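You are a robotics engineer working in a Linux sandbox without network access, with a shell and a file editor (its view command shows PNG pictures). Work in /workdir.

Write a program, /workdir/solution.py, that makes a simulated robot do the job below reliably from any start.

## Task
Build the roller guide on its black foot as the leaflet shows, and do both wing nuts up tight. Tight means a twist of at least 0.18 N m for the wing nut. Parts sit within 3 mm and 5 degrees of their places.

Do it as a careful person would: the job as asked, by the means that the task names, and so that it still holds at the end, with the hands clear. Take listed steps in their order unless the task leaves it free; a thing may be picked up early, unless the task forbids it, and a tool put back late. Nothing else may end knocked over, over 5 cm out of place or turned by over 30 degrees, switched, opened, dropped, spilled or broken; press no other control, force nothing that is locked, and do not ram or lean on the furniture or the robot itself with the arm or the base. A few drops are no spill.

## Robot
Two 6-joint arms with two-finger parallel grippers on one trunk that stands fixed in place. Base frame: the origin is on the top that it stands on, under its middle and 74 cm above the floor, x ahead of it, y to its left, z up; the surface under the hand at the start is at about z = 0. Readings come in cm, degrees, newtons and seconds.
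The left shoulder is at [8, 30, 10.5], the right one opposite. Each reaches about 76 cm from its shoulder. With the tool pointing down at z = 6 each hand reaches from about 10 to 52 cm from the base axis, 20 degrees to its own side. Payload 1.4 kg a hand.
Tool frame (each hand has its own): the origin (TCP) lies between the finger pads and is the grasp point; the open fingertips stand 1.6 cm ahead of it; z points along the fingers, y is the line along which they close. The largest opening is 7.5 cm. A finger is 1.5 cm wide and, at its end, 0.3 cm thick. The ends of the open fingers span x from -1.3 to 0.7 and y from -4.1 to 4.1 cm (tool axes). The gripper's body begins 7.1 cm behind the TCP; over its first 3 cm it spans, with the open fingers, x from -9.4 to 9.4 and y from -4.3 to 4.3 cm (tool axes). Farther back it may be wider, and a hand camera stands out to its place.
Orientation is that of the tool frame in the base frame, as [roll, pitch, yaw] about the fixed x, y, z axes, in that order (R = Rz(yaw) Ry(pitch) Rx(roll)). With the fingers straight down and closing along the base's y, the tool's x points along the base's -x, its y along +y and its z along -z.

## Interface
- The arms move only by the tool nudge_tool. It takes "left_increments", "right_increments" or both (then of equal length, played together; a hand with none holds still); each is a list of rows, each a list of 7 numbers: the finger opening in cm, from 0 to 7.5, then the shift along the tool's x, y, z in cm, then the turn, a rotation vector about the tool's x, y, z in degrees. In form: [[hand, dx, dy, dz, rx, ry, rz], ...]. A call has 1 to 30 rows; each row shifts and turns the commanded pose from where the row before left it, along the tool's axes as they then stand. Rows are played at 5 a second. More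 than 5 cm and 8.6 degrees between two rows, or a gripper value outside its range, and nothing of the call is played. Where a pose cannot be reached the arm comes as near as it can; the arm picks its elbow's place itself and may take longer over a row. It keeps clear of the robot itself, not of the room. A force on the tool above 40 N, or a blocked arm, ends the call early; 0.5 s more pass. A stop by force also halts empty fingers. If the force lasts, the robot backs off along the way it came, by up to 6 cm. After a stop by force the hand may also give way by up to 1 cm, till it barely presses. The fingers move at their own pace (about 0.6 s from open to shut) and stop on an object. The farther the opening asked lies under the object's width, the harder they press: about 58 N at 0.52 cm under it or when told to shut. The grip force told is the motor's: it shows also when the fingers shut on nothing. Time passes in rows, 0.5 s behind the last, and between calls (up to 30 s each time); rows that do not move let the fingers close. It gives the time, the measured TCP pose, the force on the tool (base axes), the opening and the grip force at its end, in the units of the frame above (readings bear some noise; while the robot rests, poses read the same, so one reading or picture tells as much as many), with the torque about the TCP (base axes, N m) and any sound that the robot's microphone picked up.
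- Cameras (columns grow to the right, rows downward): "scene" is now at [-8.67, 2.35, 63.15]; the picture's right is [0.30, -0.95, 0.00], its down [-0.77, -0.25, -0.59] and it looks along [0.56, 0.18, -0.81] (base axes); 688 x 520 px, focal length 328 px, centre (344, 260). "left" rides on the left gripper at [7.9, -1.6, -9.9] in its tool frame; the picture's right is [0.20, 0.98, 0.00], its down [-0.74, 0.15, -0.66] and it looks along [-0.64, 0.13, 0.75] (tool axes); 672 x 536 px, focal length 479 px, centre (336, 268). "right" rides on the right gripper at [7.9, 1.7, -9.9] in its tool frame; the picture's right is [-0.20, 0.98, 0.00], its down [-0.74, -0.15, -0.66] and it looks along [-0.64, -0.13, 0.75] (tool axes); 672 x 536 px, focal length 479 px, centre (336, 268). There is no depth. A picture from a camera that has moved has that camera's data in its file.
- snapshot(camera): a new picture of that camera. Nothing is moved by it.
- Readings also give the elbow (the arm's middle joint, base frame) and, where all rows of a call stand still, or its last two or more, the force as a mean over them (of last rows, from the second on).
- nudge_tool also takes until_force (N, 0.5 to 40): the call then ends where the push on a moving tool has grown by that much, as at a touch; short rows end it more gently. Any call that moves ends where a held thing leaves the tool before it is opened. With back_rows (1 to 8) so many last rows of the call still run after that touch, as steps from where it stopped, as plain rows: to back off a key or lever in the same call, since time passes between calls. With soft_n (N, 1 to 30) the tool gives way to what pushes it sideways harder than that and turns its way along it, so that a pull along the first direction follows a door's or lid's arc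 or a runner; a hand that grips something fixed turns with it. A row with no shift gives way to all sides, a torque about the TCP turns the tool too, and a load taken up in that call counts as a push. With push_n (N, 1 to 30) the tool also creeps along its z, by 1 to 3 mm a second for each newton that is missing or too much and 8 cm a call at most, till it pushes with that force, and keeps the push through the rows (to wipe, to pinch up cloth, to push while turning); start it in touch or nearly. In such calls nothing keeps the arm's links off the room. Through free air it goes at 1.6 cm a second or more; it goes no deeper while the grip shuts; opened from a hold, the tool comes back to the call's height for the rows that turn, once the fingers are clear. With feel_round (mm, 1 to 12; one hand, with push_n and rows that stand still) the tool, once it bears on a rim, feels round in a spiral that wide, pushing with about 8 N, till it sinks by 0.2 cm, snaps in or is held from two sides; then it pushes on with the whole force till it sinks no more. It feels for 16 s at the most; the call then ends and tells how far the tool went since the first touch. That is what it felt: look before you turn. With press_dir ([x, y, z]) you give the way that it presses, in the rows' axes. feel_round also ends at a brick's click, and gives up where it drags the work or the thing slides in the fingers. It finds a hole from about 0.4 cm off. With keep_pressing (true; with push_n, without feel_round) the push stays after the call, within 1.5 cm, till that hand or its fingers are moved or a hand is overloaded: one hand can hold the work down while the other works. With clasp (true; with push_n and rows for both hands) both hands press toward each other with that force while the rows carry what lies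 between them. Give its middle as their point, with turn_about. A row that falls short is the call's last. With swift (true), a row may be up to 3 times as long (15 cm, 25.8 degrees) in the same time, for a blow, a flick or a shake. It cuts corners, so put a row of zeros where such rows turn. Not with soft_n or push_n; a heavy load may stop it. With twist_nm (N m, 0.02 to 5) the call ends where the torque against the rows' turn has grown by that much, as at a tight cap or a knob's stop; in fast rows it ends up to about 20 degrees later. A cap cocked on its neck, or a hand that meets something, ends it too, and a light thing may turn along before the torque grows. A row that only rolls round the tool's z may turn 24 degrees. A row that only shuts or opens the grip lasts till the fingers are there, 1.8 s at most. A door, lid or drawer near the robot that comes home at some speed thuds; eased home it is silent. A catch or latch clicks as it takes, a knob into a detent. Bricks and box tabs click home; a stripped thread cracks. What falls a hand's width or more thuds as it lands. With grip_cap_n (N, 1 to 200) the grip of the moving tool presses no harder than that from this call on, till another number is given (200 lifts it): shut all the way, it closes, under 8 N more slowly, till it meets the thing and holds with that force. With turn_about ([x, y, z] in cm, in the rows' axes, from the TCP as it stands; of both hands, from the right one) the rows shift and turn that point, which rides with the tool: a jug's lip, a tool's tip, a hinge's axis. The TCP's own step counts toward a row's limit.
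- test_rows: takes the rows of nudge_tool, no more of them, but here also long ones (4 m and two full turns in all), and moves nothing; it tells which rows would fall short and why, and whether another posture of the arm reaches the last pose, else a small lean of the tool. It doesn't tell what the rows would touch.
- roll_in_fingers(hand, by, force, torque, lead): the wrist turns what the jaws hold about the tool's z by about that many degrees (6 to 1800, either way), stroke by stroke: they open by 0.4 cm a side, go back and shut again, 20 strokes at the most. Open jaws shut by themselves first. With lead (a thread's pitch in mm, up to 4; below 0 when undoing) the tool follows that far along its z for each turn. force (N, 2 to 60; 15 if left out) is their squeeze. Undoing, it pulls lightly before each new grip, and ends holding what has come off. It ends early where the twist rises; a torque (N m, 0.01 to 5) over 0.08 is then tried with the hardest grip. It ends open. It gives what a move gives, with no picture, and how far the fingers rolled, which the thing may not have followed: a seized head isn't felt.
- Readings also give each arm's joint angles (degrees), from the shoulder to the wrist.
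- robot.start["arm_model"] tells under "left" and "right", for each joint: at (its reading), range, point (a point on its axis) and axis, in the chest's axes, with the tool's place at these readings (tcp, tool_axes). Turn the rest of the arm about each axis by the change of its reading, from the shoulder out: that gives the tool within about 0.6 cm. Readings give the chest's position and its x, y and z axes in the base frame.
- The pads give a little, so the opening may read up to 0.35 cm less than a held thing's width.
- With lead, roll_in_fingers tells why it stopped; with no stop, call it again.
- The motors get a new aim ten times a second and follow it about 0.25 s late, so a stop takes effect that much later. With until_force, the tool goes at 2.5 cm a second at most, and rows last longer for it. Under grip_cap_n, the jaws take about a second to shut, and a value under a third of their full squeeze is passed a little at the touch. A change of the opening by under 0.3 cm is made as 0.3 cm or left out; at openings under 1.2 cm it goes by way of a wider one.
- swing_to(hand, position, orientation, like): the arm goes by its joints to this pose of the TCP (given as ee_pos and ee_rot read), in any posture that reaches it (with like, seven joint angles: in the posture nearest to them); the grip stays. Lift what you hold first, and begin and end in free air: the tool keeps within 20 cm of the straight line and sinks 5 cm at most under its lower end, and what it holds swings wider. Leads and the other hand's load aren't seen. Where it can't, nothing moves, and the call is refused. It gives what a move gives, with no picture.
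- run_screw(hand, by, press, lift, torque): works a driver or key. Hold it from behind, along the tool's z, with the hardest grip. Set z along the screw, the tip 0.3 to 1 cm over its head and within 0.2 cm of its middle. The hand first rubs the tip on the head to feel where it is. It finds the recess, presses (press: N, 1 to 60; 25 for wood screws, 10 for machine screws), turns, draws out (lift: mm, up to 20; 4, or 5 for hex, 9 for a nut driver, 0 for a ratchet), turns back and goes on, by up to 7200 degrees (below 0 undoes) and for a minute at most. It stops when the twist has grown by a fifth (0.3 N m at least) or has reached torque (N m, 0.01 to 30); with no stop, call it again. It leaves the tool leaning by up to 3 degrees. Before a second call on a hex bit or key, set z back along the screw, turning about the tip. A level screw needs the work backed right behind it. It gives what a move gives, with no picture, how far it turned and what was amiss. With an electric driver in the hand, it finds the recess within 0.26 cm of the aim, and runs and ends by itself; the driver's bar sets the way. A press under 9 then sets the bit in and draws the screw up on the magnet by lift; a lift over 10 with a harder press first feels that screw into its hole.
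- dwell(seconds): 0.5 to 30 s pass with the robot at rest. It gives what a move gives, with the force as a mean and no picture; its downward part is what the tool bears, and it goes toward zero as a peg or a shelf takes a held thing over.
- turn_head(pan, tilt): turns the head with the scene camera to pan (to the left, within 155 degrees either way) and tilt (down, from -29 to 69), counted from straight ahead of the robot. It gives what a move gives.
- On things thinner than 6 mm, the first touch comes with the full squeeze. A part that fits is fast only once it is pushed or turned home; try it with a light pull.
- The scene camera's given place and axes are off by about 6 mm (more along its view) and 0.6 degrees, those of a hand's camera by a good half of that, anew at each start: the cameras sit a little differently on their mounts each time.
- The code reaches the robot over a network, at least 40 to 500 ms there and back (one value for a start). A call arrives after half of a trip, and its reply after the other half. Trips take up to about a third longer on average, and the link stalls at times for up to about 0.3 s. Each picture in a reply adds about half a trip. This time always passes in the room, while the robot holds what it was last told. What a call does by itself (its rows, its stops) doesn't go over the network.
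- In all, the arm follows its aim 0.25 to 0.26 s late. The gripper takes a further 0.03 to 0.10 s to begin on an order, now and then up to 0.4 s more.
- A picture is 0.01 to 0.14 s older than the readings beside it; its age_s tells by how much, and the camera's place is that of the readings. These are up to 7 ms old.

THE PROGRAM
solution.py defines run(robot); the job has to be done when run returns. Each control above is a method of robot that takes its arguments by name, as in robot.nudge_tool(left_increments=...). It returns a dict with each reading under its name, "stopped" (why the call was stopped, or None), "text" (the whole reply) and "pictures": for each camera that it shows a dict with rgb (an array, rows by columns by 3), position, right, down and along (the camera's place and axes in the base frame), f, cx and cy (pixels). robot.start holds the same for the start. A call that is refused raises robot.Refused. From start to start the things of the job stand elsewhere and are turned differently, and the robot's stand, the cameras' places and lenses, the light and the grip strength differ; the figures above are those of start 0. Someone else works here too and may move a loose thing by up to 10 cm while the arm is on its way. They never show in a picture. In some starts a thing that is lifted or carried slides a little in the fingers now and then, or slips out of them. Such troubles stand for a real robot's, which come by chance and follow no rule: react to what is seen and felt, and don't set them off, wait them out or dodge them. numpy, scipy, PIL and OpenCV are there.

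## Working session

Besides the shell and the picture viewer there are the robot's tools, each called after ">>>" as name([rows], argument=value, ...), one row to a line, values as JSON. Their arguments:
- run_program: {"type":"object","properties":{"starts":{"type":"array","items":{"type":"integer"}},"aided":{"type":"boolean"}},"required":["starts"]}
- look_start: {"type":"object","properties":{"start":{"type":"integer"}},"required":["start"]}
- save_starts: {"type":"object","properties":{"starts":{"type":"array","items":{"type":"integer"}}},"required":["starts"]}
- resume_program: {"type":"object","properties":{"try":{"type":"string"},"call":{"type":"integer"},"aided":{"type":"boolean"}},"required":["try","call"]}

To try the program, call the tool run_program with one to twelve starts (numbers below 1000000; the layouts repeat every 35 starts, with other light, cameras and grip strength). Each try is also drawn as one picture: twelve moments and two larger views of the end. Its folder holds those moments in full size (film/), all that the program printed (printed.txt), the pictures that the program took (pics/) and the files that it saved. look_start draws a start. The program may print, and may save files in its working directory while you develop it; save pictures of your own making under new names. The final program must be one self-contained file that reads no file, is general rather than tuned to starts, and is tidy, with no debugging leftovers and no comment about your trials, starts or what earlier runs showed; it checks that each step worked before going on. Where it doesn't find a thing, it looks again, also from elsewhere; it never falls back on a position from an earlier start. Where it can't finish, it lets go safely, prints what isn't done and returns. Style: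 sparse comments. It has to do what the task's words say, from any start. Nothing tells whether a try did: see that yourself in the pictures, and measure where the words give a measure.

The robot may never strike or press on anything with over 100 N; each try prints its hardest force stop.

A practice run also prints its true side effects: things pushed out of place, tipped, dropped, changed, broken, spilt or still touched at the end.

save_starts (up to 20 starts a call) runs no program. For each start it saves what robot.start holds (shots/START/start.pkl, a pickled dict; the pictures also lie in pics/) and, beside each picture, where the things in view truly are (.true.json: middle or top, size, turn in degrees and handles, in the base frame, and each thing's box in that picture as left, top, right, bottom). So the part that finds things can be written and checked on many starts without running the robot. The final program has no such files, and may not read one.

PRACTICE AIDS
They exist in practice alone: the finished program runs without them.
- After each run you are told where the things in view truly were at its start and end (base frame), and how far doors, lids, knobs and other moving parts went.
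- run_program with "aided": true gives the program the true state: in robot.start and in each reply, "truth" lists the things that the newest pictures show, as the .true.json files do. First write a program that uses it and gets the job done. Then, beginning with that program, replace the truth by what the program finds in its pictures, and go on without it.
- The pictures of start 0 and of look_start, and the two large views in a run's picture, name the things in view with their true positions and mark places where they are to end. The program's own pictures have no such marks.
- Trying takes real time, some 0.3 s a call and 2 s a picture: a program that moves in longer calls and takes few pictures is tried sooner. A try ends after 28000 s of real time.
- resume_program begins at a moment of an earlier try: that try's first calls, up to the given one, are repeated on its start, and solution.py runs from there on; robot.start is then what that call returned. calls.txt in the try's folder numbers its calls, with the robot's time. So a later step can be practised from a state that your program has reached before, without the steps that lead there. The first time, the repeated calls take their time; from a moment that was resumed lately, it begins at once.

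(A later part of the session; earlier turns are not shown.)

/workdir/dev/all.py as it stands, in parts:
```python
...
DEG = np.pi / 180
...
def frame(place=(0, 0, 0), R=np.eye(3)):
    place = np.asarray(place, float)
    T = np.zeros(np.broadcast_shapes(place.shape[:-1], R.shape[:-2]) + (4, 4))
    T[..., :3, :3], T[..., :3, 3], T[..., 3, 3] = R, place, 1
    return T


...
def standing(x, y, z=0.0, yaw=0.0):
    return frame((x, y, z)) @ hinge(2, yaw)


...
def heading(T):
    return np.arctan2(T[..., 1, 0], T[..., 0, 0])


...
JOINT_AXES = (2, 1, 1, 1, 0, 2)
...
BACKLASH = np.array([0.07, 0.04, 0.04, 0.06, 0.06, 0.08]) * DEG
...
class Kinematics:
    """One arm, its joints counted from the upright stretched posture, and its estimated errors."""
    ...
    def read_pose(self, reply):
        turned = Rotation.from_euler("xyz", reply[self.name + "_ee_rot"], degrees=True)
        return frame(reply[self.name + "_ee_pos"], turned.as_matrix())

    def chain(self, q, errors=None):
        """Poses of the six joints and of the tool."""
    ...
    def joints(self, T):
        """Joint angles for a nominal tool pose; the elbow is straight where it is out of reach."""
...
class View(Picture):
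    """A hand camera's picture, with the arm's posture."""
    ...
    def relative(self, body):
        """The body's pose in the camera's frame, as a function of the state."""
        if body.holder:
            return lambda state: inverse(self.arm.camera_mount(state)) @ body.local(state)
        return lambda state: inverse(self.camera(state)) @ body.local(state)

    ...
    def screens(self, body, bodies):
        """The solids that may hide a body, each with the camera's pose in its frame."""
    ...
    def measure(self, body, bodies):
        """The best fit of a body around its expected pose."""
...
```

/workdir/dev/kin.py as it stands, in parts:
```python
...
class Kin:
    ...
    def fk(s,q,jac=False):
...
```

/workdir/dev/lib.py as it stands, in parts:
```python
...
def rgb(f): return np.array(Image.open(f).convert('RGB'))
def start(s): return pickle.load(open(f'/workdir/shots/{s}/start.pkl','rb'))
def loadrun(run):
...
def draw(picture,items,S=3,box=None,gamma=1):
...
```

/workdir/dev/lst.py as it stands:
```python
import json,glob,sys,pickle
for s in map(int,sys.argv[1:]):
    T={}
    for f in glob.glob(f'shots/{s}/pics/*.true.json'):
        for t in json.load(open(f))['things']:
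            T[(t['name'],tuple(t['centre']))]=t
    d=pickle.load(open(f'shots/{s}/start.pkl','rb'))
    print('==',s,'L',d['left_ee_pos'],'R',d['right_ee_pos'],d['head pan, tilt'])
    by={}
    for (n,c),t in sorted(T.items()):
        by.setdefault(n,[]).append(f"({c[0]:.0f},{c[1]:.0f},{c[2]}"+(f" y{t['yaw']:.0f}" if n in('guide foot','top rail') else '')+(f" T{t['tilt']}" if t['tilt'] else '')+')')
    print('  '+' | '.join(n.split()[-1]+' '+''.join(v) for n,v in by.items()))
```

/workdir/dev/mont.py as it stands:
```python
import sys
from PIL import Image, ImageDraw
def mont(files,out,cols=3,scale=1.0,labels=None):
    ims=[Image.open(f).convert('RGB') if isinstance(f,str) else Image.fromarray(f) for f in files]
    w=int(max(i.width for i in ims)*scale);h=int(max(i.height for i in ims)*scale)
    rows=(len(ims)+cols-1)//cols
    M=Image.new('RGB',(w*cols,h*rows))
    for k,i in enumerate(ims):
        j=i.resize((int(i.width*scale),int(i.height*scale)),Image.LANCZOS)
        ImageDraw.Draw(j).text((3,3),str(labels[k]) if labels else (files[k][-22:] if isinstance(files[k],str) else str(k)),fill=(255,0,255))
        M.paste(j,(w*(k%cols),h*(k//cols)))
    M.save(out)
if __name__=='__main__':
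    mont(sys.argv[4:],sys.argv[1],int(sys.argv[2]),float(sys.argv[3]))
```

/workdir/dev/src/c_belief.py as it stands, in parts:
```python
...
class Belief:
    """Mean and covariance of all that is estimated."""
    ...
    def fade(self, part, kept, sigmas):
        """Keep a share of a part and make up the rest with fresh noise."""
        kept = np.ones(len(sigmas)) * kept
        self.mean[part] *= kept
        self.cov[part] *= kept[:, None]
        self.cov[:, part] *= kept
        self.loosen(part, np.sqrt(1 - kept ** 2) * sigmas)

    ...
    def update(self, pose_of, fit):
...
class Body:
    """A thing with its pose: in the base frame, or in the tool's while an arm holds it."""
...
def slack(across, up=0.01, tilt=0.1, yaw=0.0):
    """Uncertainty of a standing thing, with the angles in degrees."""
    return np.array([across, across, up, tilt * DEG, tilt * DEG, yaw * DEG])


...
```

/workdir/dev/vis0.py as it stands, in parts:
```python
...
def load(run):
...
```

View /workdir/start0/pics/000_scene.png

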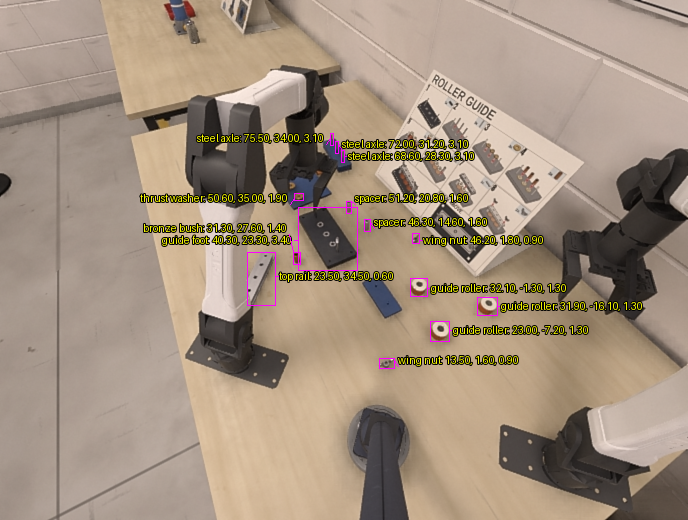

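```bash
cd /workdir; ls runs runs/006_start29 runs/006_start29/pics | head -100; cat dev/exp3.py dev/explib.py dev/exp4.py; python dev/lst.py 29; cat shots/29/pics/000_scene.true.json | head -50
```

```text
runs:
002_start1
004_start2
005_start29
005_start9
006_start29
007_start9

runs/006_start29:
calls.txt
film
film.png
log.pkl
pics
printed.txt
solution.py

runs/006_start29/pics:
000_left.json
000_left.png
000_right.json
000_right.png
000_scene.json
000_scene.png
004_left.json
004_left.png
010_left.json
010_left.png
016_left.json
016_left.png
022_left.json
022_left.png
027_left.json
027_left.png
031_left.json
031_left.png
037_right.json
037_right.png
043_right.json
043_right.png
048_right.json
048_right.png
054_right.json
054_right.png
060_right.json
060_right.png
066_right.json
066_right.png
def run(robot):
    st=robot.start; rec('start',st)
    T=st['truth']
    Ks={h:Kin(st,h) for h in('left','right')}
    def view(hand,tg,dist,pitch,dy,ang=.42):
        K=Ks[hand];by=30 if hand=='left' else -30
        cam=np.array([7.9,-1.6 if hand=='left' else 1.7,-9.9])
        az=np.degrees(np.arctan2(tg[1]-by,tg[0]-6))
        R=tool(az+dy,pitch)
        d=np.array([-np.sin(ang),-.1*np.sign(cam[1]),np.cos(ang)]);d/=np.linalg.norm(d)
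        p=np.array(tg)-R@d*dist-R@cam
        q,e=K.ik(p,R)
        if e>.01: print('no',tg,p);return
        print(tg,p)
        robot.swing_to(hand=hand,position=(p+[0,0,3]).tolist(),orientation=rpy(R))
        rec('sw',robot.swing_to(hand=hand,position=p.tolist(),orientation=rpy(R)))
        rec('dw',robot.dwell(seconds=.5))
        rec(('pic',hand),robot.snapshot(camera=hand))
        robot.swing_to(hand=hand,position=(p+[0,0,3]).tolist(),orientation=rpy(R))
    view('left',[44.9,32,5],17,15,0)
    view('left',[27.3,25.4,2],16,0,0)
    view('left',[27.3,25.4,2],14,35,0)
    view('left',[43.1,7.8,2],16,20,0)
    view('left',[30.4,6.2,5],18,35,0)
    rec('sw',robot.swing_to(hand='left',position=[40,8,22],orientation=rpy(tool(0,45))))
    rec(('pic','left'),robot.snapshot(camera='left'))
    robot.swing_to(hand='left',position=[25,45,14],orientation=rpy(tool(30,10)))
    view('right',[46.7,-8,1],18,15,0)
    view('right',[46.7,-8,1],16,40,50)
    view('right',[39,-13,2],16,10,0)
    view('right',[29.2,-31.5,2],16,0,0)
    view('right',[12.8,-6.6,1],16,0,0)
    view('right',[12.8,-6.6,1],13,40,-30)
    save()
import numpy as np, time, pickle
LOG=[]
def rec(tag,r):
    d={k:v for k,v in r.items() if k not in('text','truth','pictures')}
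    d['pictures']={c:{a:b for a,b in p.items() if a!='rgb'} for c,p in r['pictures'].items()}
    d['tag']=tag; LOG.append(d); return r
def show(tag,r,h='left'):
    rec(tag,r)
    print(tag,r['time'],r[h+'_ee_pos'],r[h+'_ee_rot'],r[h+'_contact_force'],r[h+'_width'],r[h+'_joint angles'],r['stopped'])
def save(): pickle.dump(LOG,open('log.pkl','wb'))
def rpy(R): return Rot.from_matrix(R).as_euler('xyz',degrees=True).tolist()
def run(robot):
    st=robot.start; rec('start',st)
    K=Kin(st,'left'); S={}
    def sw(p,R,h='left'):
        r=robot.swing_to(hand=h,position=list(map(float,p)),orientation=rpy(R))
        if h=='left': S['p'],S['R']=np.array(p,float),R
        return r
    def go(qs,tag,w=7.5,**k):
        rows=[]
        for q in qs:
            p,R=K.fk(q); rows.append([w,*(S['R'].T@(p-S['p'])),*np.degrees(Rot.from_matrix(S['R'].T@R).as_rotvec())]); S['p'],S['R']=p,R
        return rec((tag,np.array(qs[-1])),robot.nudge_tool(left_increments=np.array(rows).tolist(),**k))
    for p,R in(([36,12,12],tool(-20,15)),([22,18,12],tool(20,10))):
        sw(p,R); q0=K.ik(np.array(p,float),R)[0]
        sg=np.array([1,1,-1,1,1,1])
        for a in [0,.3,.6,.9,1.2,1.5,1.8,2.1,1.8,1.5,1.2,.9,.6,.3,0,-.3,-.6,-.9,-1.2,-1.5,-1.5,2,-2,2,2,-2,-2,-2.1,-2.2,-2.3,-2.4]:
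            go([q0+a*sg],'tri')
    # contact
    p=np.array([18,0,5.]);R=tool(-60,0)
    sw(p+[0,0,6],R); show('above',sw(p,R))
    for k in range(6): show('press',robot.nudge_tool(left_increments=[[0,0,0,.5,0,0,0]]*2))
    show('up6',robot.nudge_tool(left_increments=[[0,0,0,-1,0,0,0]]*6))
    r=robot.nudge_tool(left_increments=[[0,0,0,.3,0,0,0]]*25,until_force=5); show('until',r); print(r['text'][:400])
    show('zero',robot.nudge_tool(left_increments=[[0,0,0,0,0,0,0]]))
    show('up4',robot.nudge_tool(left_increments=[[0,0,0,-1,0,0,0]]*4))
    show('down2',robot.nudge_tool(left_increments=[[0,0,0,1,0,0,0]]*3))
    r=robot.nudge_tool(left_increments=[[0,0,0,0,0,0,0]]*15,push_n=8); show('push',r); print(r['text'][:400])
    show('zero',robot.nudge_tool(left_increments=[[0,0,0,0,0,0,0]]))
    show('up4',robot.nudge_tool(left_increments=[[0,0,0,-1,0,0,0]]*4))
    sw([25,5,14],tool(-50,20))
    robot.turn_head(pan=0,tilt=45)
    for w in(0,7.5):
      robot.nudge_tool(left_increments=[[w,0,0,0,0,0,0]])
      for roll in(0,90,-90):
        R=tool(-80,90)@rv([0,0,np.radians(roll)]); p=np.array([20,-8,36.])
        try: rec('sw',sw(p,R)); rec('dw',robot.dwell(seconds=.5)); rec(('pic','scene'),robot.snapshot(camera='scene'))
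        except robot.Refused as e: print(e)
    for w in(7.5,5,3,1.5,.8,0):
        rec('w',robot.nudge_tool(left_increments=[[w,0,0,0,0,0,0]]*2)); rec(('pic','left'),robot.snapshot(camera='left'))
    save()
== 29 L [39.68, 29.51, 11.47] R [39.84, -29.46, 12.05] [-0.6, 53.6]
  bush (9,15,1.4)(40,22,1.4)(43,8,1.4) | foot (30,6,3.4 y-157) | roller (29,-32,1.3)(40,-33,1.3) | spacer (25,-4,1.6)(39,-13,1.6) | axle (45,28,3.1)(45,32,3.1)(45,36,3.1) | washer (27,20,1.9)(27,25,1.9)(28,30,1.9) | rail (47,-8,0.6 y-108) | nut (13,-7,0.9)
{"time_s": 0.0, "things": [{"name": "guide foot", "centre": [30.4, 6.2, 3.4], "size": [18.0, 8.0, 6.7], "yaw": -157.0, "tilt": 0, "foot_top_z": [0.0, 6.7], "box": [293, 251, 347, 319]}, {"name": "steel axle", "centre": [45.0, 36.5, 3.1], "size": [0.8, 0.8, 5.4], "yaw": -91.0, "tilt": 0, "foot_top_z": [0.4, 5.8]}, {"name": "thrust washer", "centre": [27.8, 30.4, 1.9], "size": [2.4, 2.4, 0.3], "yaw": -96.0, "tilt": 0, "foot_top_z": [1.7, 2.0], "box": [217, 288, 227, 297]}, {"name": "bronze bush", "centre": [40.1, 21.7, 1.4], "size": [1.4, 1.4, 2.8], "yaw": -178.0, "tilt": 0, "foot_top_z": [0.0, 2.8], "box": [261, 249, 268, 259]}, {"name": "guide roller", "centre": [29.2, -31.5, 1.3], "size": [3.2, 3.2, 2.6], "yaw": 132.0, "tilt": 0, "foot_top_z": [0.0, 2.6], "box": [458, 275, 474, 290]}, {"name": "steel axle", "centre": [44.9, 32.0, 3.1], "size": [0.8, 0.8, 5.4], "yaw": -91.0, "tilt": 0, "foot_top_z": [0.4, 5.8], "box": [224, 231, 231, 241]}, {"name": "thrust washer", "centre": [27.3, 25.4, 1.9], "size": [2.4, 2.4, 0.3], "yaw": -96.0, "tilt": 0, "foot_top_z": [1.7, 2.0], "box": [236, 289, 246, 298]}, {"name": "bronze bush", "centre": [43.1, 7.8, 1.4], "size": [1.4, 1.4, 2.8], "yaw": 13.0, "tilt": 0, "foot_top_z": [0.0, 2.8], "box": [312, 239, 317, 249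]}, {"name": "guide roller", "centre": [40.5, -32.8, 1.3], "size": [3.2, 3.2, 2.6], "yaw": 24.0, "tilt": 0, "foot_top_z": [0.0, 2.6], "box": [452, 241, 467, 255]}, {"name": "steel axle", "centre": [44.8, 27.5, 3.1], "size": [0.8, 0.8, 5.4], "yaw": -91.0, "tilt": 0, "foot_top_z": [0.4, 5.8], "box": [241, 230, 247, 241]}, {"name": "thrust washer", "centre": [26.7, 20.4, 1.9], "size": [2.4, 2.4, 0.3], "yaw": -96.0, "tilt": 0, "foot_top_z": [1.7, 2.0], "box": [256, 291, 266, 300]}, {"name": "bronze bush", "centre": [9.0, 14.9, 1.4], "size": [1.4, 1.4, 2.8], "yaw": 22.0, "tilt": 0, "foot_top_z": [0.0, 2.8], "box": [270, 364, 279, 374]}, {"name": "top rail", "centre": [46.7, -8.0, 0.6], "size": [14.8, 3.8, 1.2], "yaw": -108.0, "tilt": 0, "foot_top_z": [0.0, 1.2], "box": [343, 226, 394, 246]}, {"name": "spacer", "centre": [25.0, -4.2, 1.6], "size": [1.3, 1.3, 3.2], "yaw": 11.0, "tilt": 0, "foot_top_z": [0.0, 3.2], "box": [358, 294, 363, 305]}, {"name": "spacer", "centre": [39.0, -13.0, 1.6], "size": [1.3, 1.3, 3.2], "yaw": 139.0, "tilt": 0, "foot_top_z": [0.0, 3.2], "box": [387, 248, 393, 259]}, {"name": "wing nut", "centre": [12.8, -6.6, 0.9], "size": [3.2, 1.4, 1.7], "yaw": -131.0, "tilt": 0, "foot_top_z": [0.0, 1.7], "box": [369, 343, 381, 354]}]}
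```

```bash
cd /workdir; python dev/mont.py v/m.png 3 0.8 runs/006_start29/pics/0{04,10,16,22,27,31}_left.png;  python dev/mont.py v/m2.png 3 0.8 runs/006_start29/pics/0{37,43,48,54,60,66}_right.png
```

```text
(no output)
```

View /workdir/v/m.png

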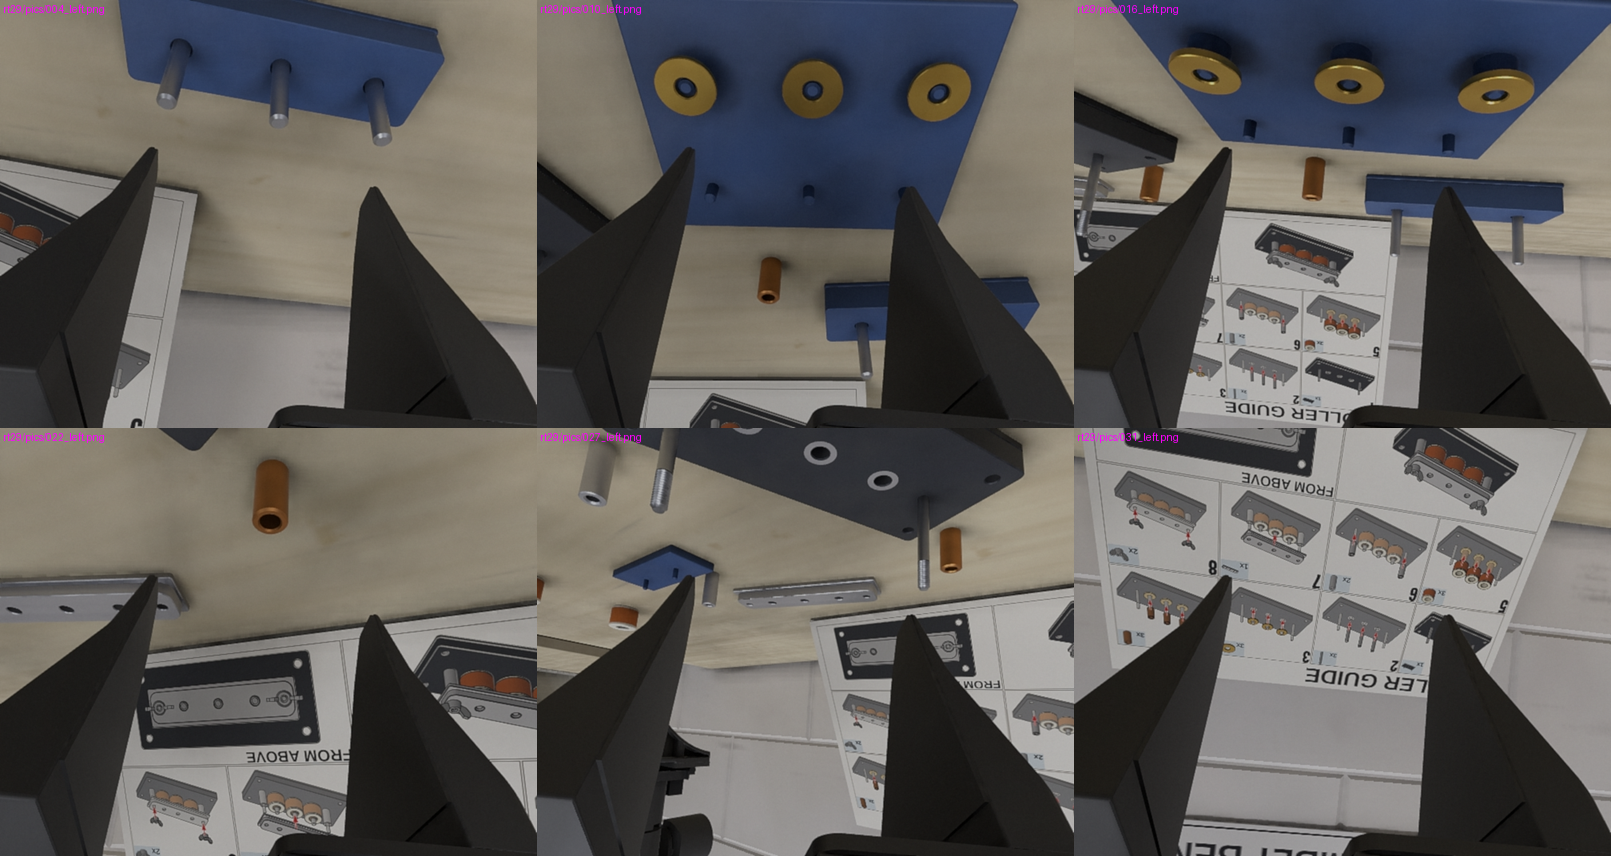

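View /workdir/v/m2.png

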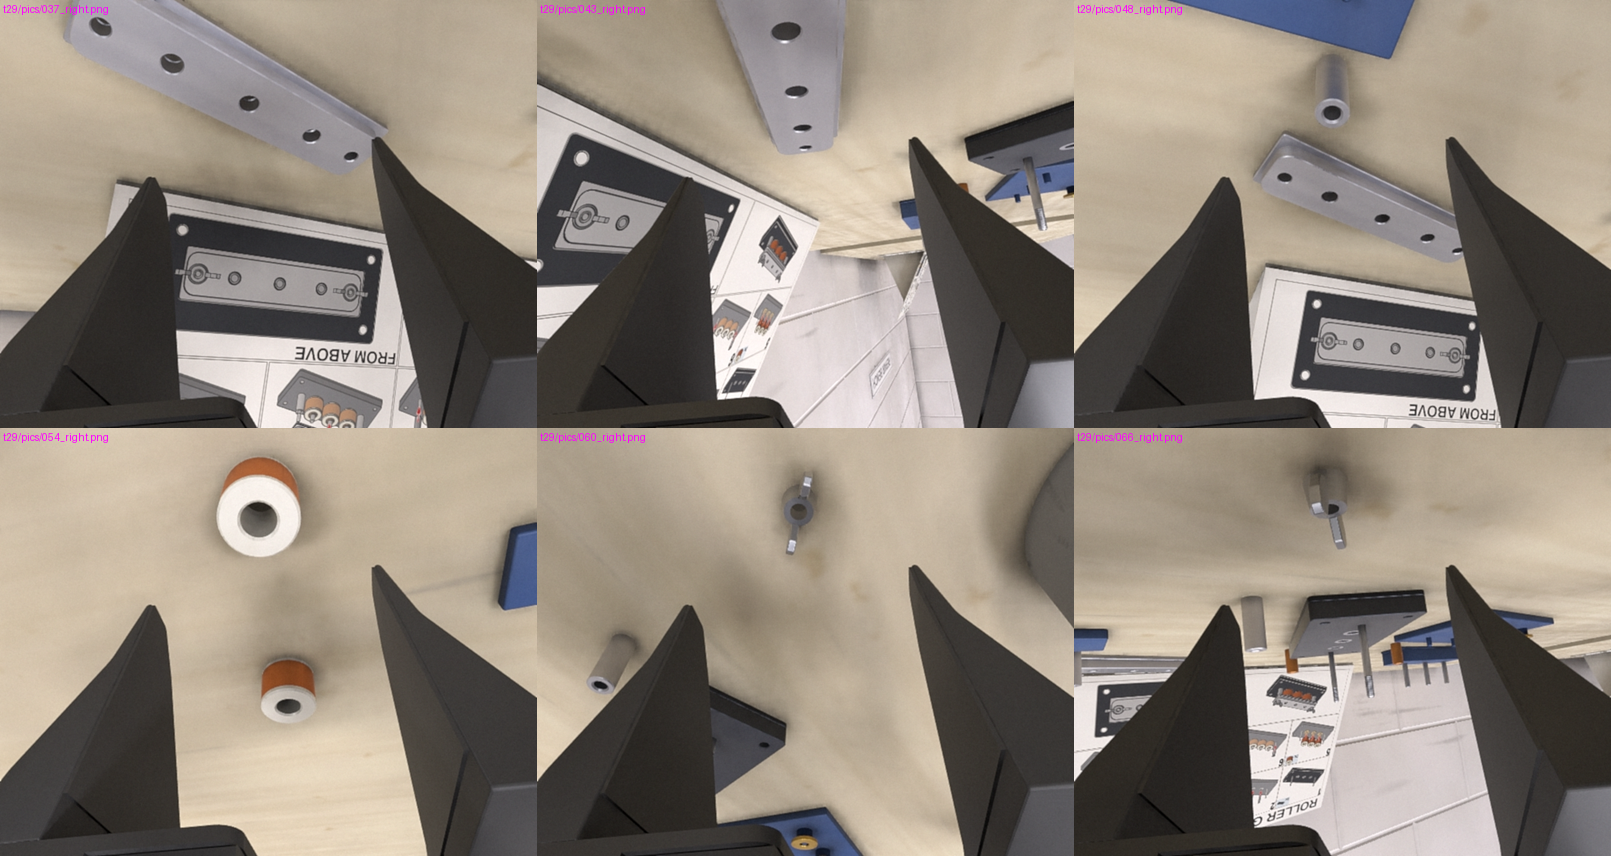

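```bash
cd /workdir; cat > dev/t2.py <<'E'
from lib import *
def setup():
    st=start(29);B=Belief();A={h:Kinematics(st,h,B) for h in('left','right')}
    F=Body(B,'foot',standing(30.4,6.2,0,-157*DEG),slack(.3,.01,.05,1.5))
    B.mean,B.cov=pickle.load(open('dev/b29.pkl','rb'))
    L,P=loadrun('runs/006_start29')
    V={int(d['file'].split('/')[-1][:3]):View(dict(d,rgb=rgb(d['file'])),A[d['hand']],7.5) for d in P}
    return B,A,F,V
def look(B,V,body,ks,out,extra=[]):
    for k in ks:
        v=V[k];B.fade(v.arm.lash,0,BACKLASH);f=v.measure(body,extra)
        print(body.kind,k,'score %.2f len %d surprise %.1f'%(f.score,f.length,f.surprise))
        if f.score>.3:B.update(v.relative(body),f)
        out.append(draw(v,[(body.shape,f.pose,v.screens(body,extra))],500,gamma=.7))
    print('  ',body.place,heading(body.pose)/DEG)
if __name__=='__main__':
    B,A,F,V=setup();out=[]
    def mk(kind,x,y,z=0,yaw=0,sy=0):return Body(B,kind,standing(x,y,z,yaw*DEG),slack(.4,.01,.1,sy))
    look(B,V,mk('rail',46.7,-8,0,-108,2),[37,43,48],out)
    look(B,V,mk('nut',12.8,-6.6,0,-131,3),[60,66],out)
    look(B,V,mk('spacer',39,-13),[48],out)
    look(B,V,mk('roller',29.2,-31.5),[54],out)
    look(B,V,mk('bush',43.1,7.8),[22],out)
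    look(B,V,mk('washer',27.3,25.4,1.7),[10,16],out)
    look(B,V,mk('axle',44.9,32,.4),[4],out)
    mont(out,'v/m.png',4,1)
E
python dev/t2.py
```

```text
rail 37 score 0.76 len 1435 surprise 0.9
rail 43 score 0.77 len 1059 surprise 1.7
rail 48 score 0.82 len 1085 surprise 2.4
   [46.805 -8.136 -0.001] -107.95733543084084
nut 60 score 0.68 len 413 surprise 0.7
nut 66 score 0.60 len 497 surprise 1.1
   [12.687 -6.581  0.003] -131.88676114026694
spacer 48 score 0.77 len 328 surprise 0.6
   [ 38.979 -13.042  -0.001] 3.6697387792258604e-06
roller 54 score 0.73 len 579 surprise 1.3
   [ 29.123 -31.638  -0.001] 7.583792844183522e-07
bush 22 score 0.85 len 319 surprise 1.2
   [43.153  7.786 -0.002] -6.425553333536514e-07
washer 10 score 0.73 len 367 surprise 0.5
washer 16 score 0.84 len 353 surprise 1.4
   [27.368 25.525  1.697] -8.405627069216923e-08
axle 4 score 0.57 len 252 surprise 1.1
   [45.205 32.241  0.4  ] 2.0649987603938176e-08
```

View /workdir/v/m.png

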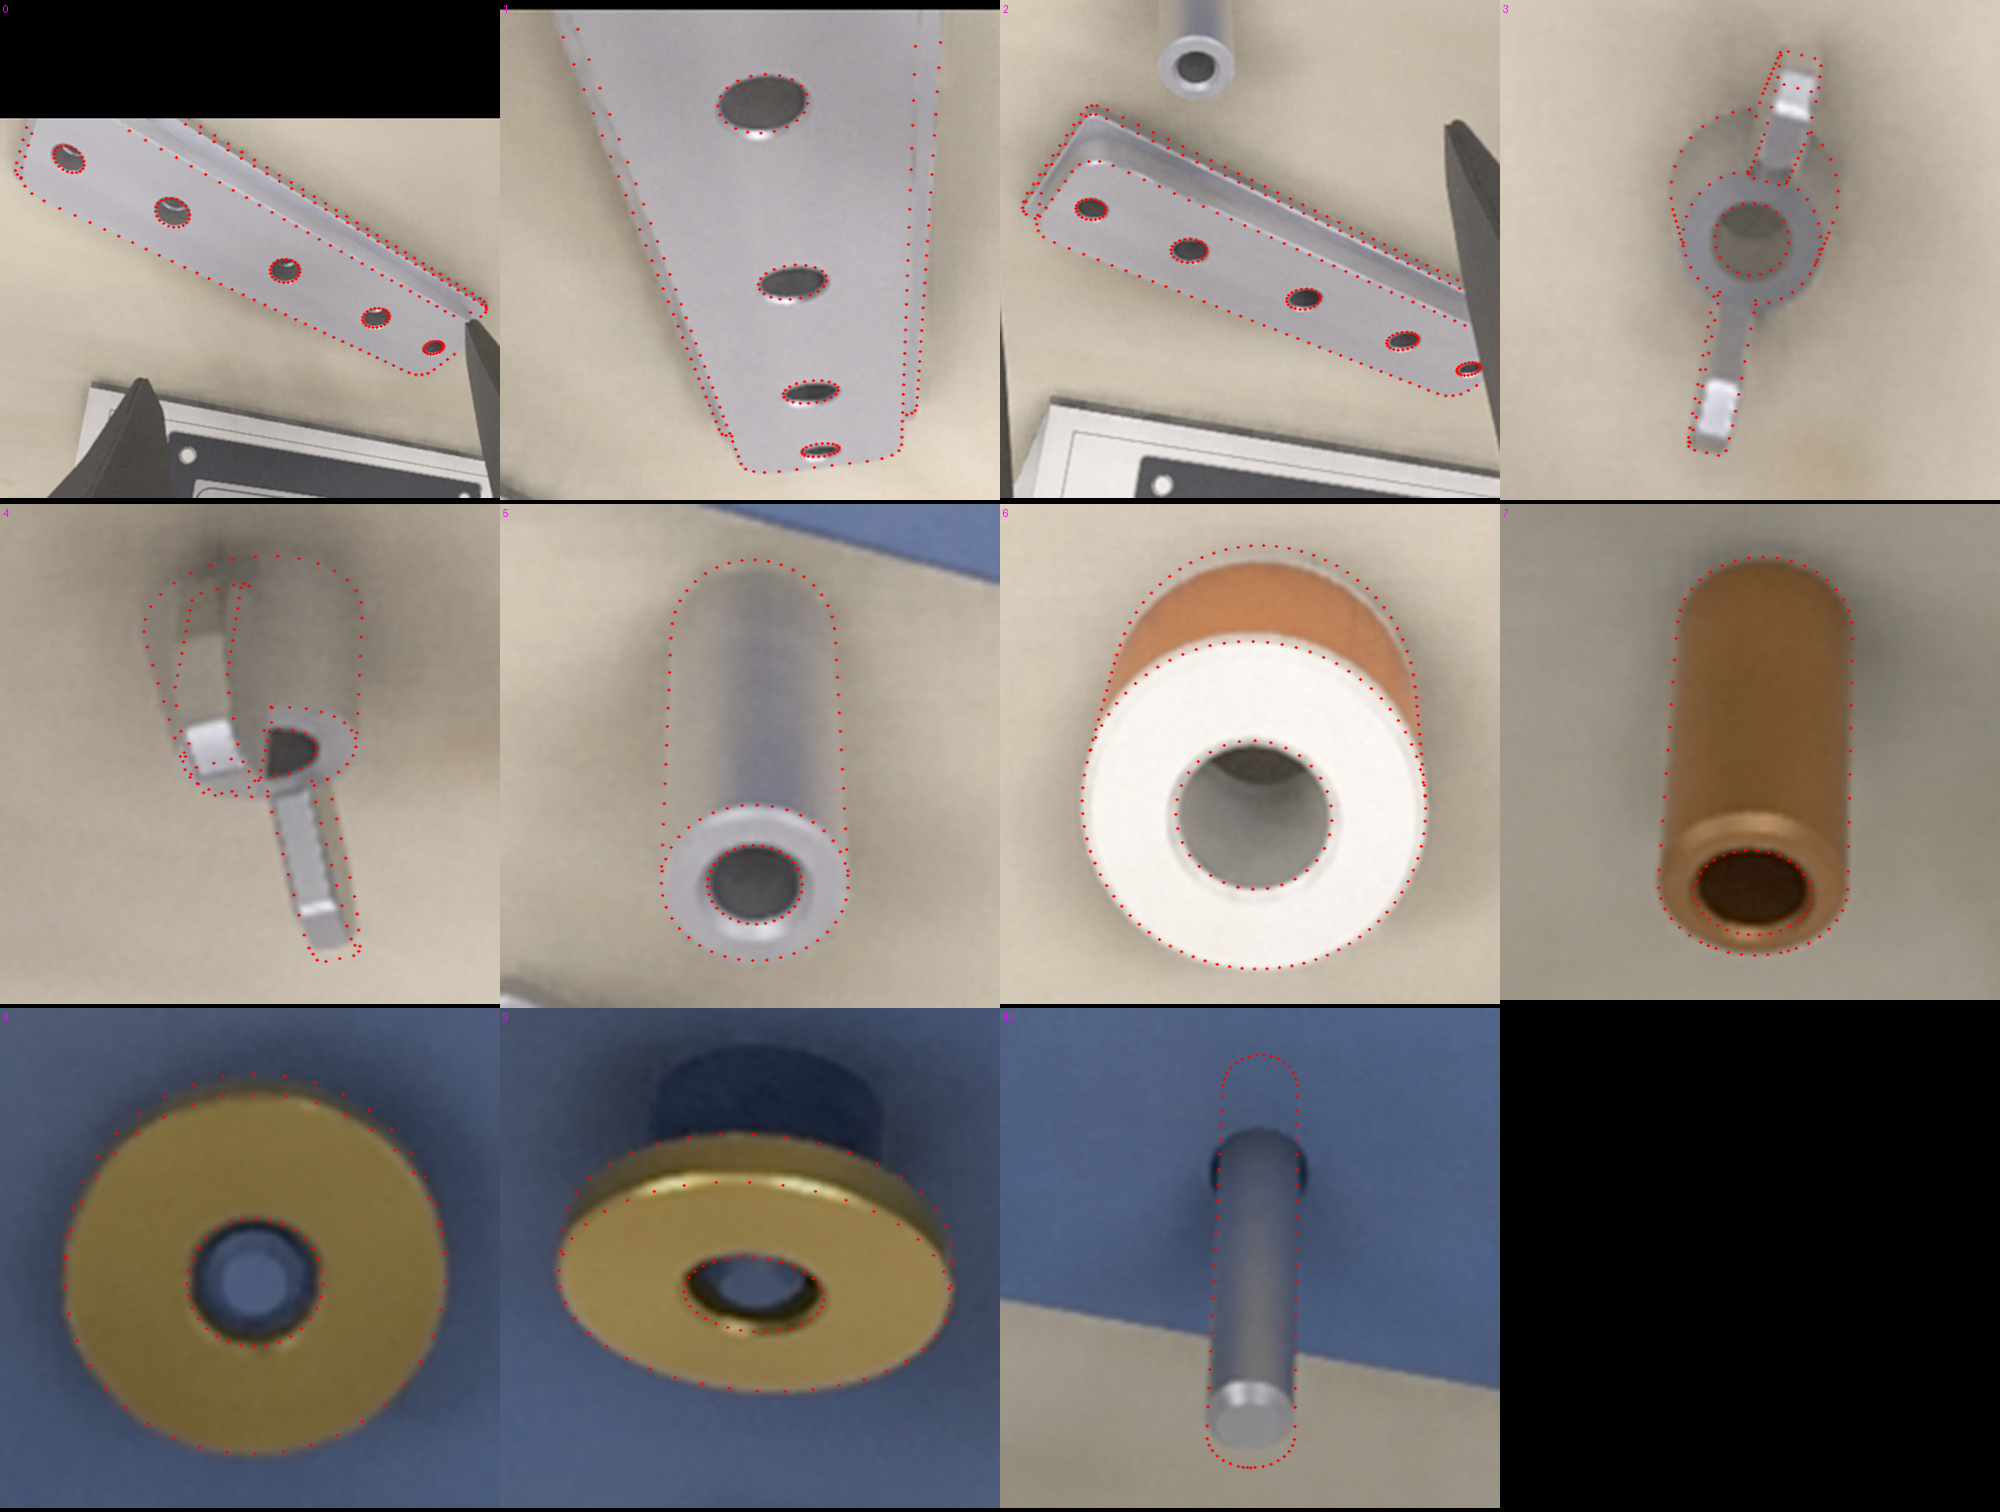

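```bash
cd /workdir; cat dev/kin.py; cat > dev/t3.py <<'E'
from lib import *
L=pickle.load(open('runs/007_start9/log.pkl','rb'))
st=start(9);B=Belief();K=Kinematics(st,'left',B)
src=open('dev/kin.py').read();ns={};exec(src,ns);K0=ns['Kin'](st,'left')
D=[];Tq=[]
def jac(q):
    ch=K.chain(q);p=ch[-1][:3,3]
    return np.array([np.r_[np.cross(T[:3,k],p-T[:3,3])/100,T[:3,k]] for T,k in zip(ch,JOINT_AXES)]).T
for d in L:
    if isinstance(d['tag'],tuple) and d['tag'][0]=='tri':
        p,R=K0.fk(d['tag'][1]);aim=K.joints(frame(p,R));q=K.joints(K.read_pose(d))
        tau=jac(q).T@np.r_[d['left_contact_force'],d['left_wrist_torque']]
        D.append(aim-q);Tq.append(tau)
D=np.array(D);Tq=np.array(Tq)
for sl in(slice(0,31),slice(31,62)):
  for j in range(6):
    a,b=np.polyfit(D[sl,j],Tq[sl,j],1);print(j,'k %.1f off %.3f res %.3f'%(a,b,np.std(Tq[sl,j]-a*D[sl,j]-b)),'range',D[sl,j].min()/DEG,D[sl,j].max()/DEG)
print(K.links,K.low/DEG,K.high/DEG)
print(open('runs/007_start9/printed.txt').read()[:6000])
E
python dev/t3.py
```

```text
import numpy as np, pickle
from scipy.spatial.transform import Rotation as Rot
def rv(v): return Rot.from_rotvec(v).as_matrix()
class Kin:
    def __init__(s,start,hand):
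        m=start['arm_model'][hand]; idx=[0,1,3,4,5,6]
        s.idx=idx; c=np.array(start['chest position'])
        s.at=np.array(m['at'])[idx]; s.rng=np.array(m['range'])[idx]
        s.pt=np.array(m['point'])[idx]+c; s.ax=np.array(m['axis'])[idx]; s.ax/=np.linalg.norm(s.ax,axis=1)[:,None]
        s.tcp=np.array(m['tcp'])+c; s.R0=Rot.from_matrix(np.array(m['tool_axes']).T).as_matrix()
    def fk(s,q,jac=False):
        R=np.eye(3);t=np.zeros(3);A=[];P=[]
        for i in range(6):
            A.append(R@s.ax[i]);P.append(R@s.pt[i]+t)
            Q=rv(s.ax[i]*np.radians(q[i]-s.at[i]))
            t=t+R@(s.pt[i]-Q@s.pt[i]);R=R@Q
        p=R@s.tcp+t;Rt=R@s.R0
        if jac:
            A=np.array(A);P=np.array(P)
            return p,Rt,np.vstack([np.cross(A,p-P).T,A.T]),P
        return p,Rt
    def ik(s,p,R,q0=None,lim=True):
        q=np.array(s.at if q0 is None else q0,float)
        for k in range(60):
            a,B,J,_=s.fk(q,True)
            e=np.r_[p-a,20*Rot.from_matrix(R@B.T).as_rotvec()]
            if np.linalg.norm(e)<1e-3:break
            J[3:]*=20
            d=np.linalg.solve(J.T@J+1e-1*np.eye(6),J.T@e)
            d*=min(1,.3/np.abs(d).max())
            q=q+np.degrees(d)
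            if lim:q=np.clip(q,s.rng[:,0],s.rng[:,1])
        return q,np.linalg.norm(e)
def tool(yaw,pitch):
    return Rot.from_euler('ZY',[yaw,-pitch],degrees=True).as_matrix()@np.diag([-1.,1,-1])
0 k -25.1 off 0.031 res 0.215 range -0.4015901199317034 0.5028582766744455
1 k 25.1 off 0.093 res 0.192 range -1.1223536679213089 0.8633663040720123
2 k -83.8 off -0.193 res 0.561 range -0.984365509000397 1.0629532677883737
3 k 61.6 off -0.076 res 0.385 range -1.169432521732449 0.8781733226540525
4 k 1.9 off -0.000 res 0.103 range -0.8708343323571791 0.8935355111143232
5 k -10.4 off -0.010 res 0.046 range -0.8443657744915735 0.5906061635230277
0 k -21.1 off -0.019 res 0.104 range -0.6084071945998454 0.49671185071658425
1 k 23.3 off 0.066 res 0.183 range -0.7867762543639845 0.8409134347128597
2 k -74.4 off -0.014 res 0.484 range -1.067170291811302 0.9405234155242909
3 k 32.2 off -0.068 res 0.343 range -0.8460178884969061 0.8589278605794266
4 k 11.7 off 0.022 res 0.085 range -0.746495364385172 0.7304369194817718
5 k -13.3 off -0.027 res 0.077 range -0.8752356330890882 0.614161754295396
[[ 6.01  30.01   6.39 ]
 [ 2.     0.     4.09 ]
 [ 0.     0.    26.408]
 [ 0.     0.    25.217]
 [ 0.     0.     7.399]
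 [ 0.     0.     0.   ]
 [ 4.407  0.002 16.636]] [-172.999  -87.981  -11.793  -74.23   -88.003 -117.998] [148.001 118.019 161.207 101.77   87.997 118.002]
above 65.0 [18.27, -0.03, 5.47] [179.4, 0.4, 120.4] [0.4, -2.1, 1.9] 7.5 [67.1, 22.4, 0.0, 93.7, 63.6, 90.6, 7.5] None
press 66.6 [18.13, -0.05, 4.51] [179.7, 0.6, 120.1] [-0.4, -0.6, 1.2] 0.0 [67.2, 22.5, 0.0, 95.7, 61.3, 90.4, 7.3] None
press 67.8 [18.14, -0.11, 3.54] [179.7, 0.6, 120.1] [-0.1, -0.2, 2.2] 0.0 [67.2, 23.2, 0.0, 97.0, 59.2, 90.4, 7.3] None
press 69.0 [18.13, -0.06, 2.56] [179.7, 0.6, 120.1] [0.2, 0.4, 1.9] 0.0 [67.2, 23.8, 0.0, 98.5, 57.2, 90.4, 7.3] None
press 70.1 [18.14, -0.1, 1.74] [179.7, 0.6, 120.1] [0.9, -1.1, 6.9] 0.0 [67.2, 24.4, 0.0, 99.6, 55.5, 90.4, 7.3] None
press 71.3 [18.09, -0.13, 1.71] [179.7, 0.6, 120.0] [0.7, -1.9, 9.7] 0.0 [67.3, 24.4, 0.0, 99.6, 55.4, 90.4, 7.3] None
press 72.4 [18.14, -0.13, 1.66] [179.7, 0.8, 120.1] [2.0, -3.0, 16.3] 0.0 [67.2, 24.4, 0.0, 99.8, 55.1, 90.4, 7.3] None
up6 74.4 [17.99, 0.21, 4.23] [179.5, -0.9, 120.0] [-0.4, 2.9, -2.8] 0.0 [67.3, 23.5, 0.0, 95.4, 62.1, 90.4, 7.3] None
until 78.1 [18.19, -0.05, 1.79] [179.8, 0.6, 120.2] [0.4, -1.9, 1.4] 0.0 [67.1, 24.3, 0.0, 99.7, 55.4, 90.3, 7.2] stopped in row 15 (left hand): the force on the tool changed by as much as was asked; the commanded pose now lies on the row's line, as far along as the tool got
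time: 78.1
left_ee_pos: [18.19, -0.05, 1.79]
left_ee_rot: [179.8, 0.6, 120.2]
left_contact_force: [0.4, -1.9, 1.4]
left_wrist_torque: [0.06, -0.05, 0.02]
left_width: 0.0
left_grasp_force: 43.0
left_joint angles: [67.1, 24.3, 0.0, 99.7, 55.4, 90.3, 7.2]
left_elbow: [11.0, 18.2, 34.6]
right_ee_pos: [39.81, -29.44, 12.1]
right_ee_rot: [179.3, -1.4, 179.7]
right_contact_force: [0.1, 0.0, 0.8]
right_wr
zero 79.0 [18.14, 0.02, 1.8] [179.7, 0.5, 120.1] [-1.3, 2.9, -0.1] 0.0 [67.2, 24.3, 0.0, 99.6, 55.6, 90.4, 7.3] None
up4 80.6 [18.05, 0.26, 4.93] [179.5, -0.9, 120.1] [-1.1, 3.1, -2.0] 0.0 [67.1, 23.0, 0.0, 94.3, 63.6, 90.3, 7.2] None
down2 82.0 [18.21, -0.13, 3.31] [179.7, 0.7, 120.1] [-0.4, -0.1, 0.9] 0.0 [67.1, 23.3, 0.0, 97.4, 58.6, 90.3, 7.3] None
push 85.7 [18.2, -0.14, 1.74] [179.7, 0.7, 120.2] [1.2, -2.5, 9.3] 0.0 [67.1, 24.5, 0.0, 99.5, 55.4, 90.3, 7.3] None
time: 85.7
left_ee_pos: [18.2, -0.14, 1.74]
left_ee_rot: [179.7, 0.7, 120.2]
left_contact_force: [1.2, -2.5, 9.3]
left_mean force: [0.16, -1.19, 7.13]
left_wrist_torque: [0.02, -0.04, 0.03]
left_width: 0.0
left_grasp_force: 42.7
left_joint angles: [67.1, 24.5, 0.0, 99.5, 55.4, 90.3, 7.3]
left_elbow: [11.0, 18.12, 34.51]
right_ee_pos: [39.81, -29.44, 12.1]
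right_ee_rot: [179.3, -1.4, 179.7]
right_c
zero 86.7 [18.2, -0.14, 1.74] [179.7, 0.7, 120.2] [-0.7, -2.0, 9.7] 0.0 [67.1, 24.5, 0.0, 99.5, 55.4, 90.3, 7.3] None
up4 88.2 [18.08, 0.19, 3.44] [179.5, -0.9, 120.2] [0.9, -2.3, -1.3] 0.0 [67.1, 24.1, 0.0, 96.3, 60.6, 90.3, 7.3] None
solution.py:82: UserWarning: Gimbal lock detected. Setting third angle to zero since it is not possible to uniquely determine all angles.
  try: rec('sw',sw(p,R)); rec('dw',robot.dwell(seconds=.5)); rec(('pic','scene'),robot.snapshot(camera='scene'))
```

```bash
cd /workdir; cat >> dev/t3.py <<'E'
print('------')
W=np.array([np.r_[d['left_contact_force'],d['left_wrist_torque']] for d in L if isinstance(d['tag'],tuple) and d['tag'][0]=='tri'])
Q=np.array([K.joints(K.read_pose(d)) for d in L if isinstance(d['tag'],tuple) and d['tag'][0]=='tri'])
print(np.c_[D/DEG,W][:31].round(2))
for sl in(slice(0,31),slice(31,62)):
    Jt=np.linalg.inv(jac(Q[sl][0]).T)
    w=np.array([1,1,1,30,30,30])
    A=(D[sl][:,None,:]*Jt[None]*w[:,None]).reshape(-1,6)
    k,*_=np.linalg.lstsq(A,(W[sl]*w).ravel(),rcond=None);print(k,(W[sl]-(D[sl]*k)@Jt.T).std(0),W[sl].std(0))
E
python dev/t3.py | sed -n '/------/,$p'
```

```text
------
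[[ 0.09 -0.65  0.3  -0.16 -0.53 -0.09  3.3  -1.7   0.8  -0.02  0.09 -0.04]
 [-0.1  -0.46  0.11 -0.01 -0.63 -0.27  0.    0.    0.1  -0.02  0.02 -0.03]
 [-0.25 -0.12 -0.24  0.35 -0.65 -0.33 -0.3   1.    0.1  -0.06  0.   -0.03]
 [-0.09  0.24 -0.52  0.25 -0.31 -0.26  2.3  -0.5   1.1  -0.01  0.05 -0.06]
 [-0.26  0.44 -0.64  0.39 -0.7  -0.44 -1.2   2.2  -1.4  -0.05  0.01 -0.05]
 [-0.35  0.48 -0.64  0.46 -0.65 -0.42 -3.1   2.4  -1.9  -0.07 -0.02 -0.05]
 [-0.4   0.77 -0.92  0.73 -0.87 -0.38 -3.    3.3  -1.8  -0.03 -0.02 -0.04]
 [-0.26  0.75 -0.86  0.88 -0.68 -0.24 -2.7   1.8  -2.3  -0.06 -0.01 -0.03]
 [-0.13  0.53 -0.57  0.54 -0.49 -0.02  0.4  -0.5  -0.3  -0.01  0.02 -0.03]
 [ 0.13  0.23 -0.3   0.24 -0.1   0.24 -1.    0.   -0.8  -0.02  0.    0.01]
 [ 0.27 -0.19  0.2  -0.22  0.09  0.59 -0.4  -1.1  -0.3   0.01  0.06  0.02]
 [ 0.09 -0.44  0.44 -0.43  0.11  0.13  0.7  -1.7   0.9   0.07  0.05  0.02]
 [ 0.28 -0.78  0.7  -0.67  0.5   0.41  2.7  -1.4   1.4   0.06  0.05  0.07]
 [ 0.27 -0.93  0.75 -0.7   0.49  0.12  2.5  -2.1   1.7   0.07 -0.01  0.01]
 [ 0.29 -1.07  0.96 -0.95  0.69  0.33  2.4  -1.1   0.1   0.04  0.06  0.07]
 [ 0.32 -0.96  0.76 -0.84  0.45  0.26  1.3  -3.1   1.    0.08  0.02  0.08]
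 [ 0.36 -1.12  1.06 -1.17  0.7   0.3   5.4  -3.6   2.4   0.11  0.06  0.05]
 [ 0.21 -0.56  0.21 -0.51  0.68  0.42  5.7  -3.7   1.7   0.01  0.05  0.04]
 [ 0.19 -0.86  0.52 -0.78  0.7   0.41  3.9  -2.3   0.8   0.07  0.04  0.04]
 [ 0.17 -0.99  0.69 -0.81  0.43  0.3   2.9  -3.4   1.2   0.06  0.05  0.06]
 [ 0.17 -0.99  0.66 -0.79  0.43  0.3   2.1  -1.6   1.2   0.06  0.04  0.06]
 [-0.22  0.86 -0.98  0.76 -0.44 -0.4  -4.8   5.   -2.7  -0.12 -0.06 -0.08]
 [ 0.42 -0.95  0.67 -0.58  0.65  0.43  2.3  -1.4   0.4   0.02 -0.06  0.08]
 [-0.35  0.64 -0.73  0.63 -0.44 -0.71 -0.3   1.5  -0.2  -0.04  0.04 -0.03]
 [-0.38  0.66 -0.72  0.64 -0.57 -0.84 -2.6   1.6  -1.4  -0.03  0.01 -0.04]
 [ 0.19 -0.75  0.39 -0.49  0.49  0.2   3.3  -1.7   0.7   0.08  0.03  0.04]
 [ 0.21 -0.74  0.36 -0.48  0.6   0.22  2.4  -1.6   1.5   0.02  0.02  0.06]
 [ 0.29 -0.83  0.45 -0.58  0.69  0.31  3.3  -2.3   1.4   0.03  0.01  0.01]
 [ 0.39 -0.93  0.55 -0.68  0.79  0.41  2.8  -1.3   1.7   0.04  0.01  0.06]
 [ 0.5  -1.01  0.63 -0.78  0.89  0.52  1.9  -1.2   1.3   0.07  0.03  0.03]
 [ 0.14 -0.97  0.78 -0.87  0.29  0.16  3.3  -2.5   1.3   0.09  0.02  0.03]]
[ 0.813 -6.061 -8.861  9.795 -2.777 -5.798] [2.146 1.734 1.339 0.033 0.045 0.025] [2.543 2.08  1.308 0.056 0.033 0.047]
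[  0.869   6.123 -12.14   -2.45   -1.483  -4.877] [1.335 1.802 1.401 0.041 0.037 0.028] [1.374 1.993 1.854 0.081 0.028 0.047]
```

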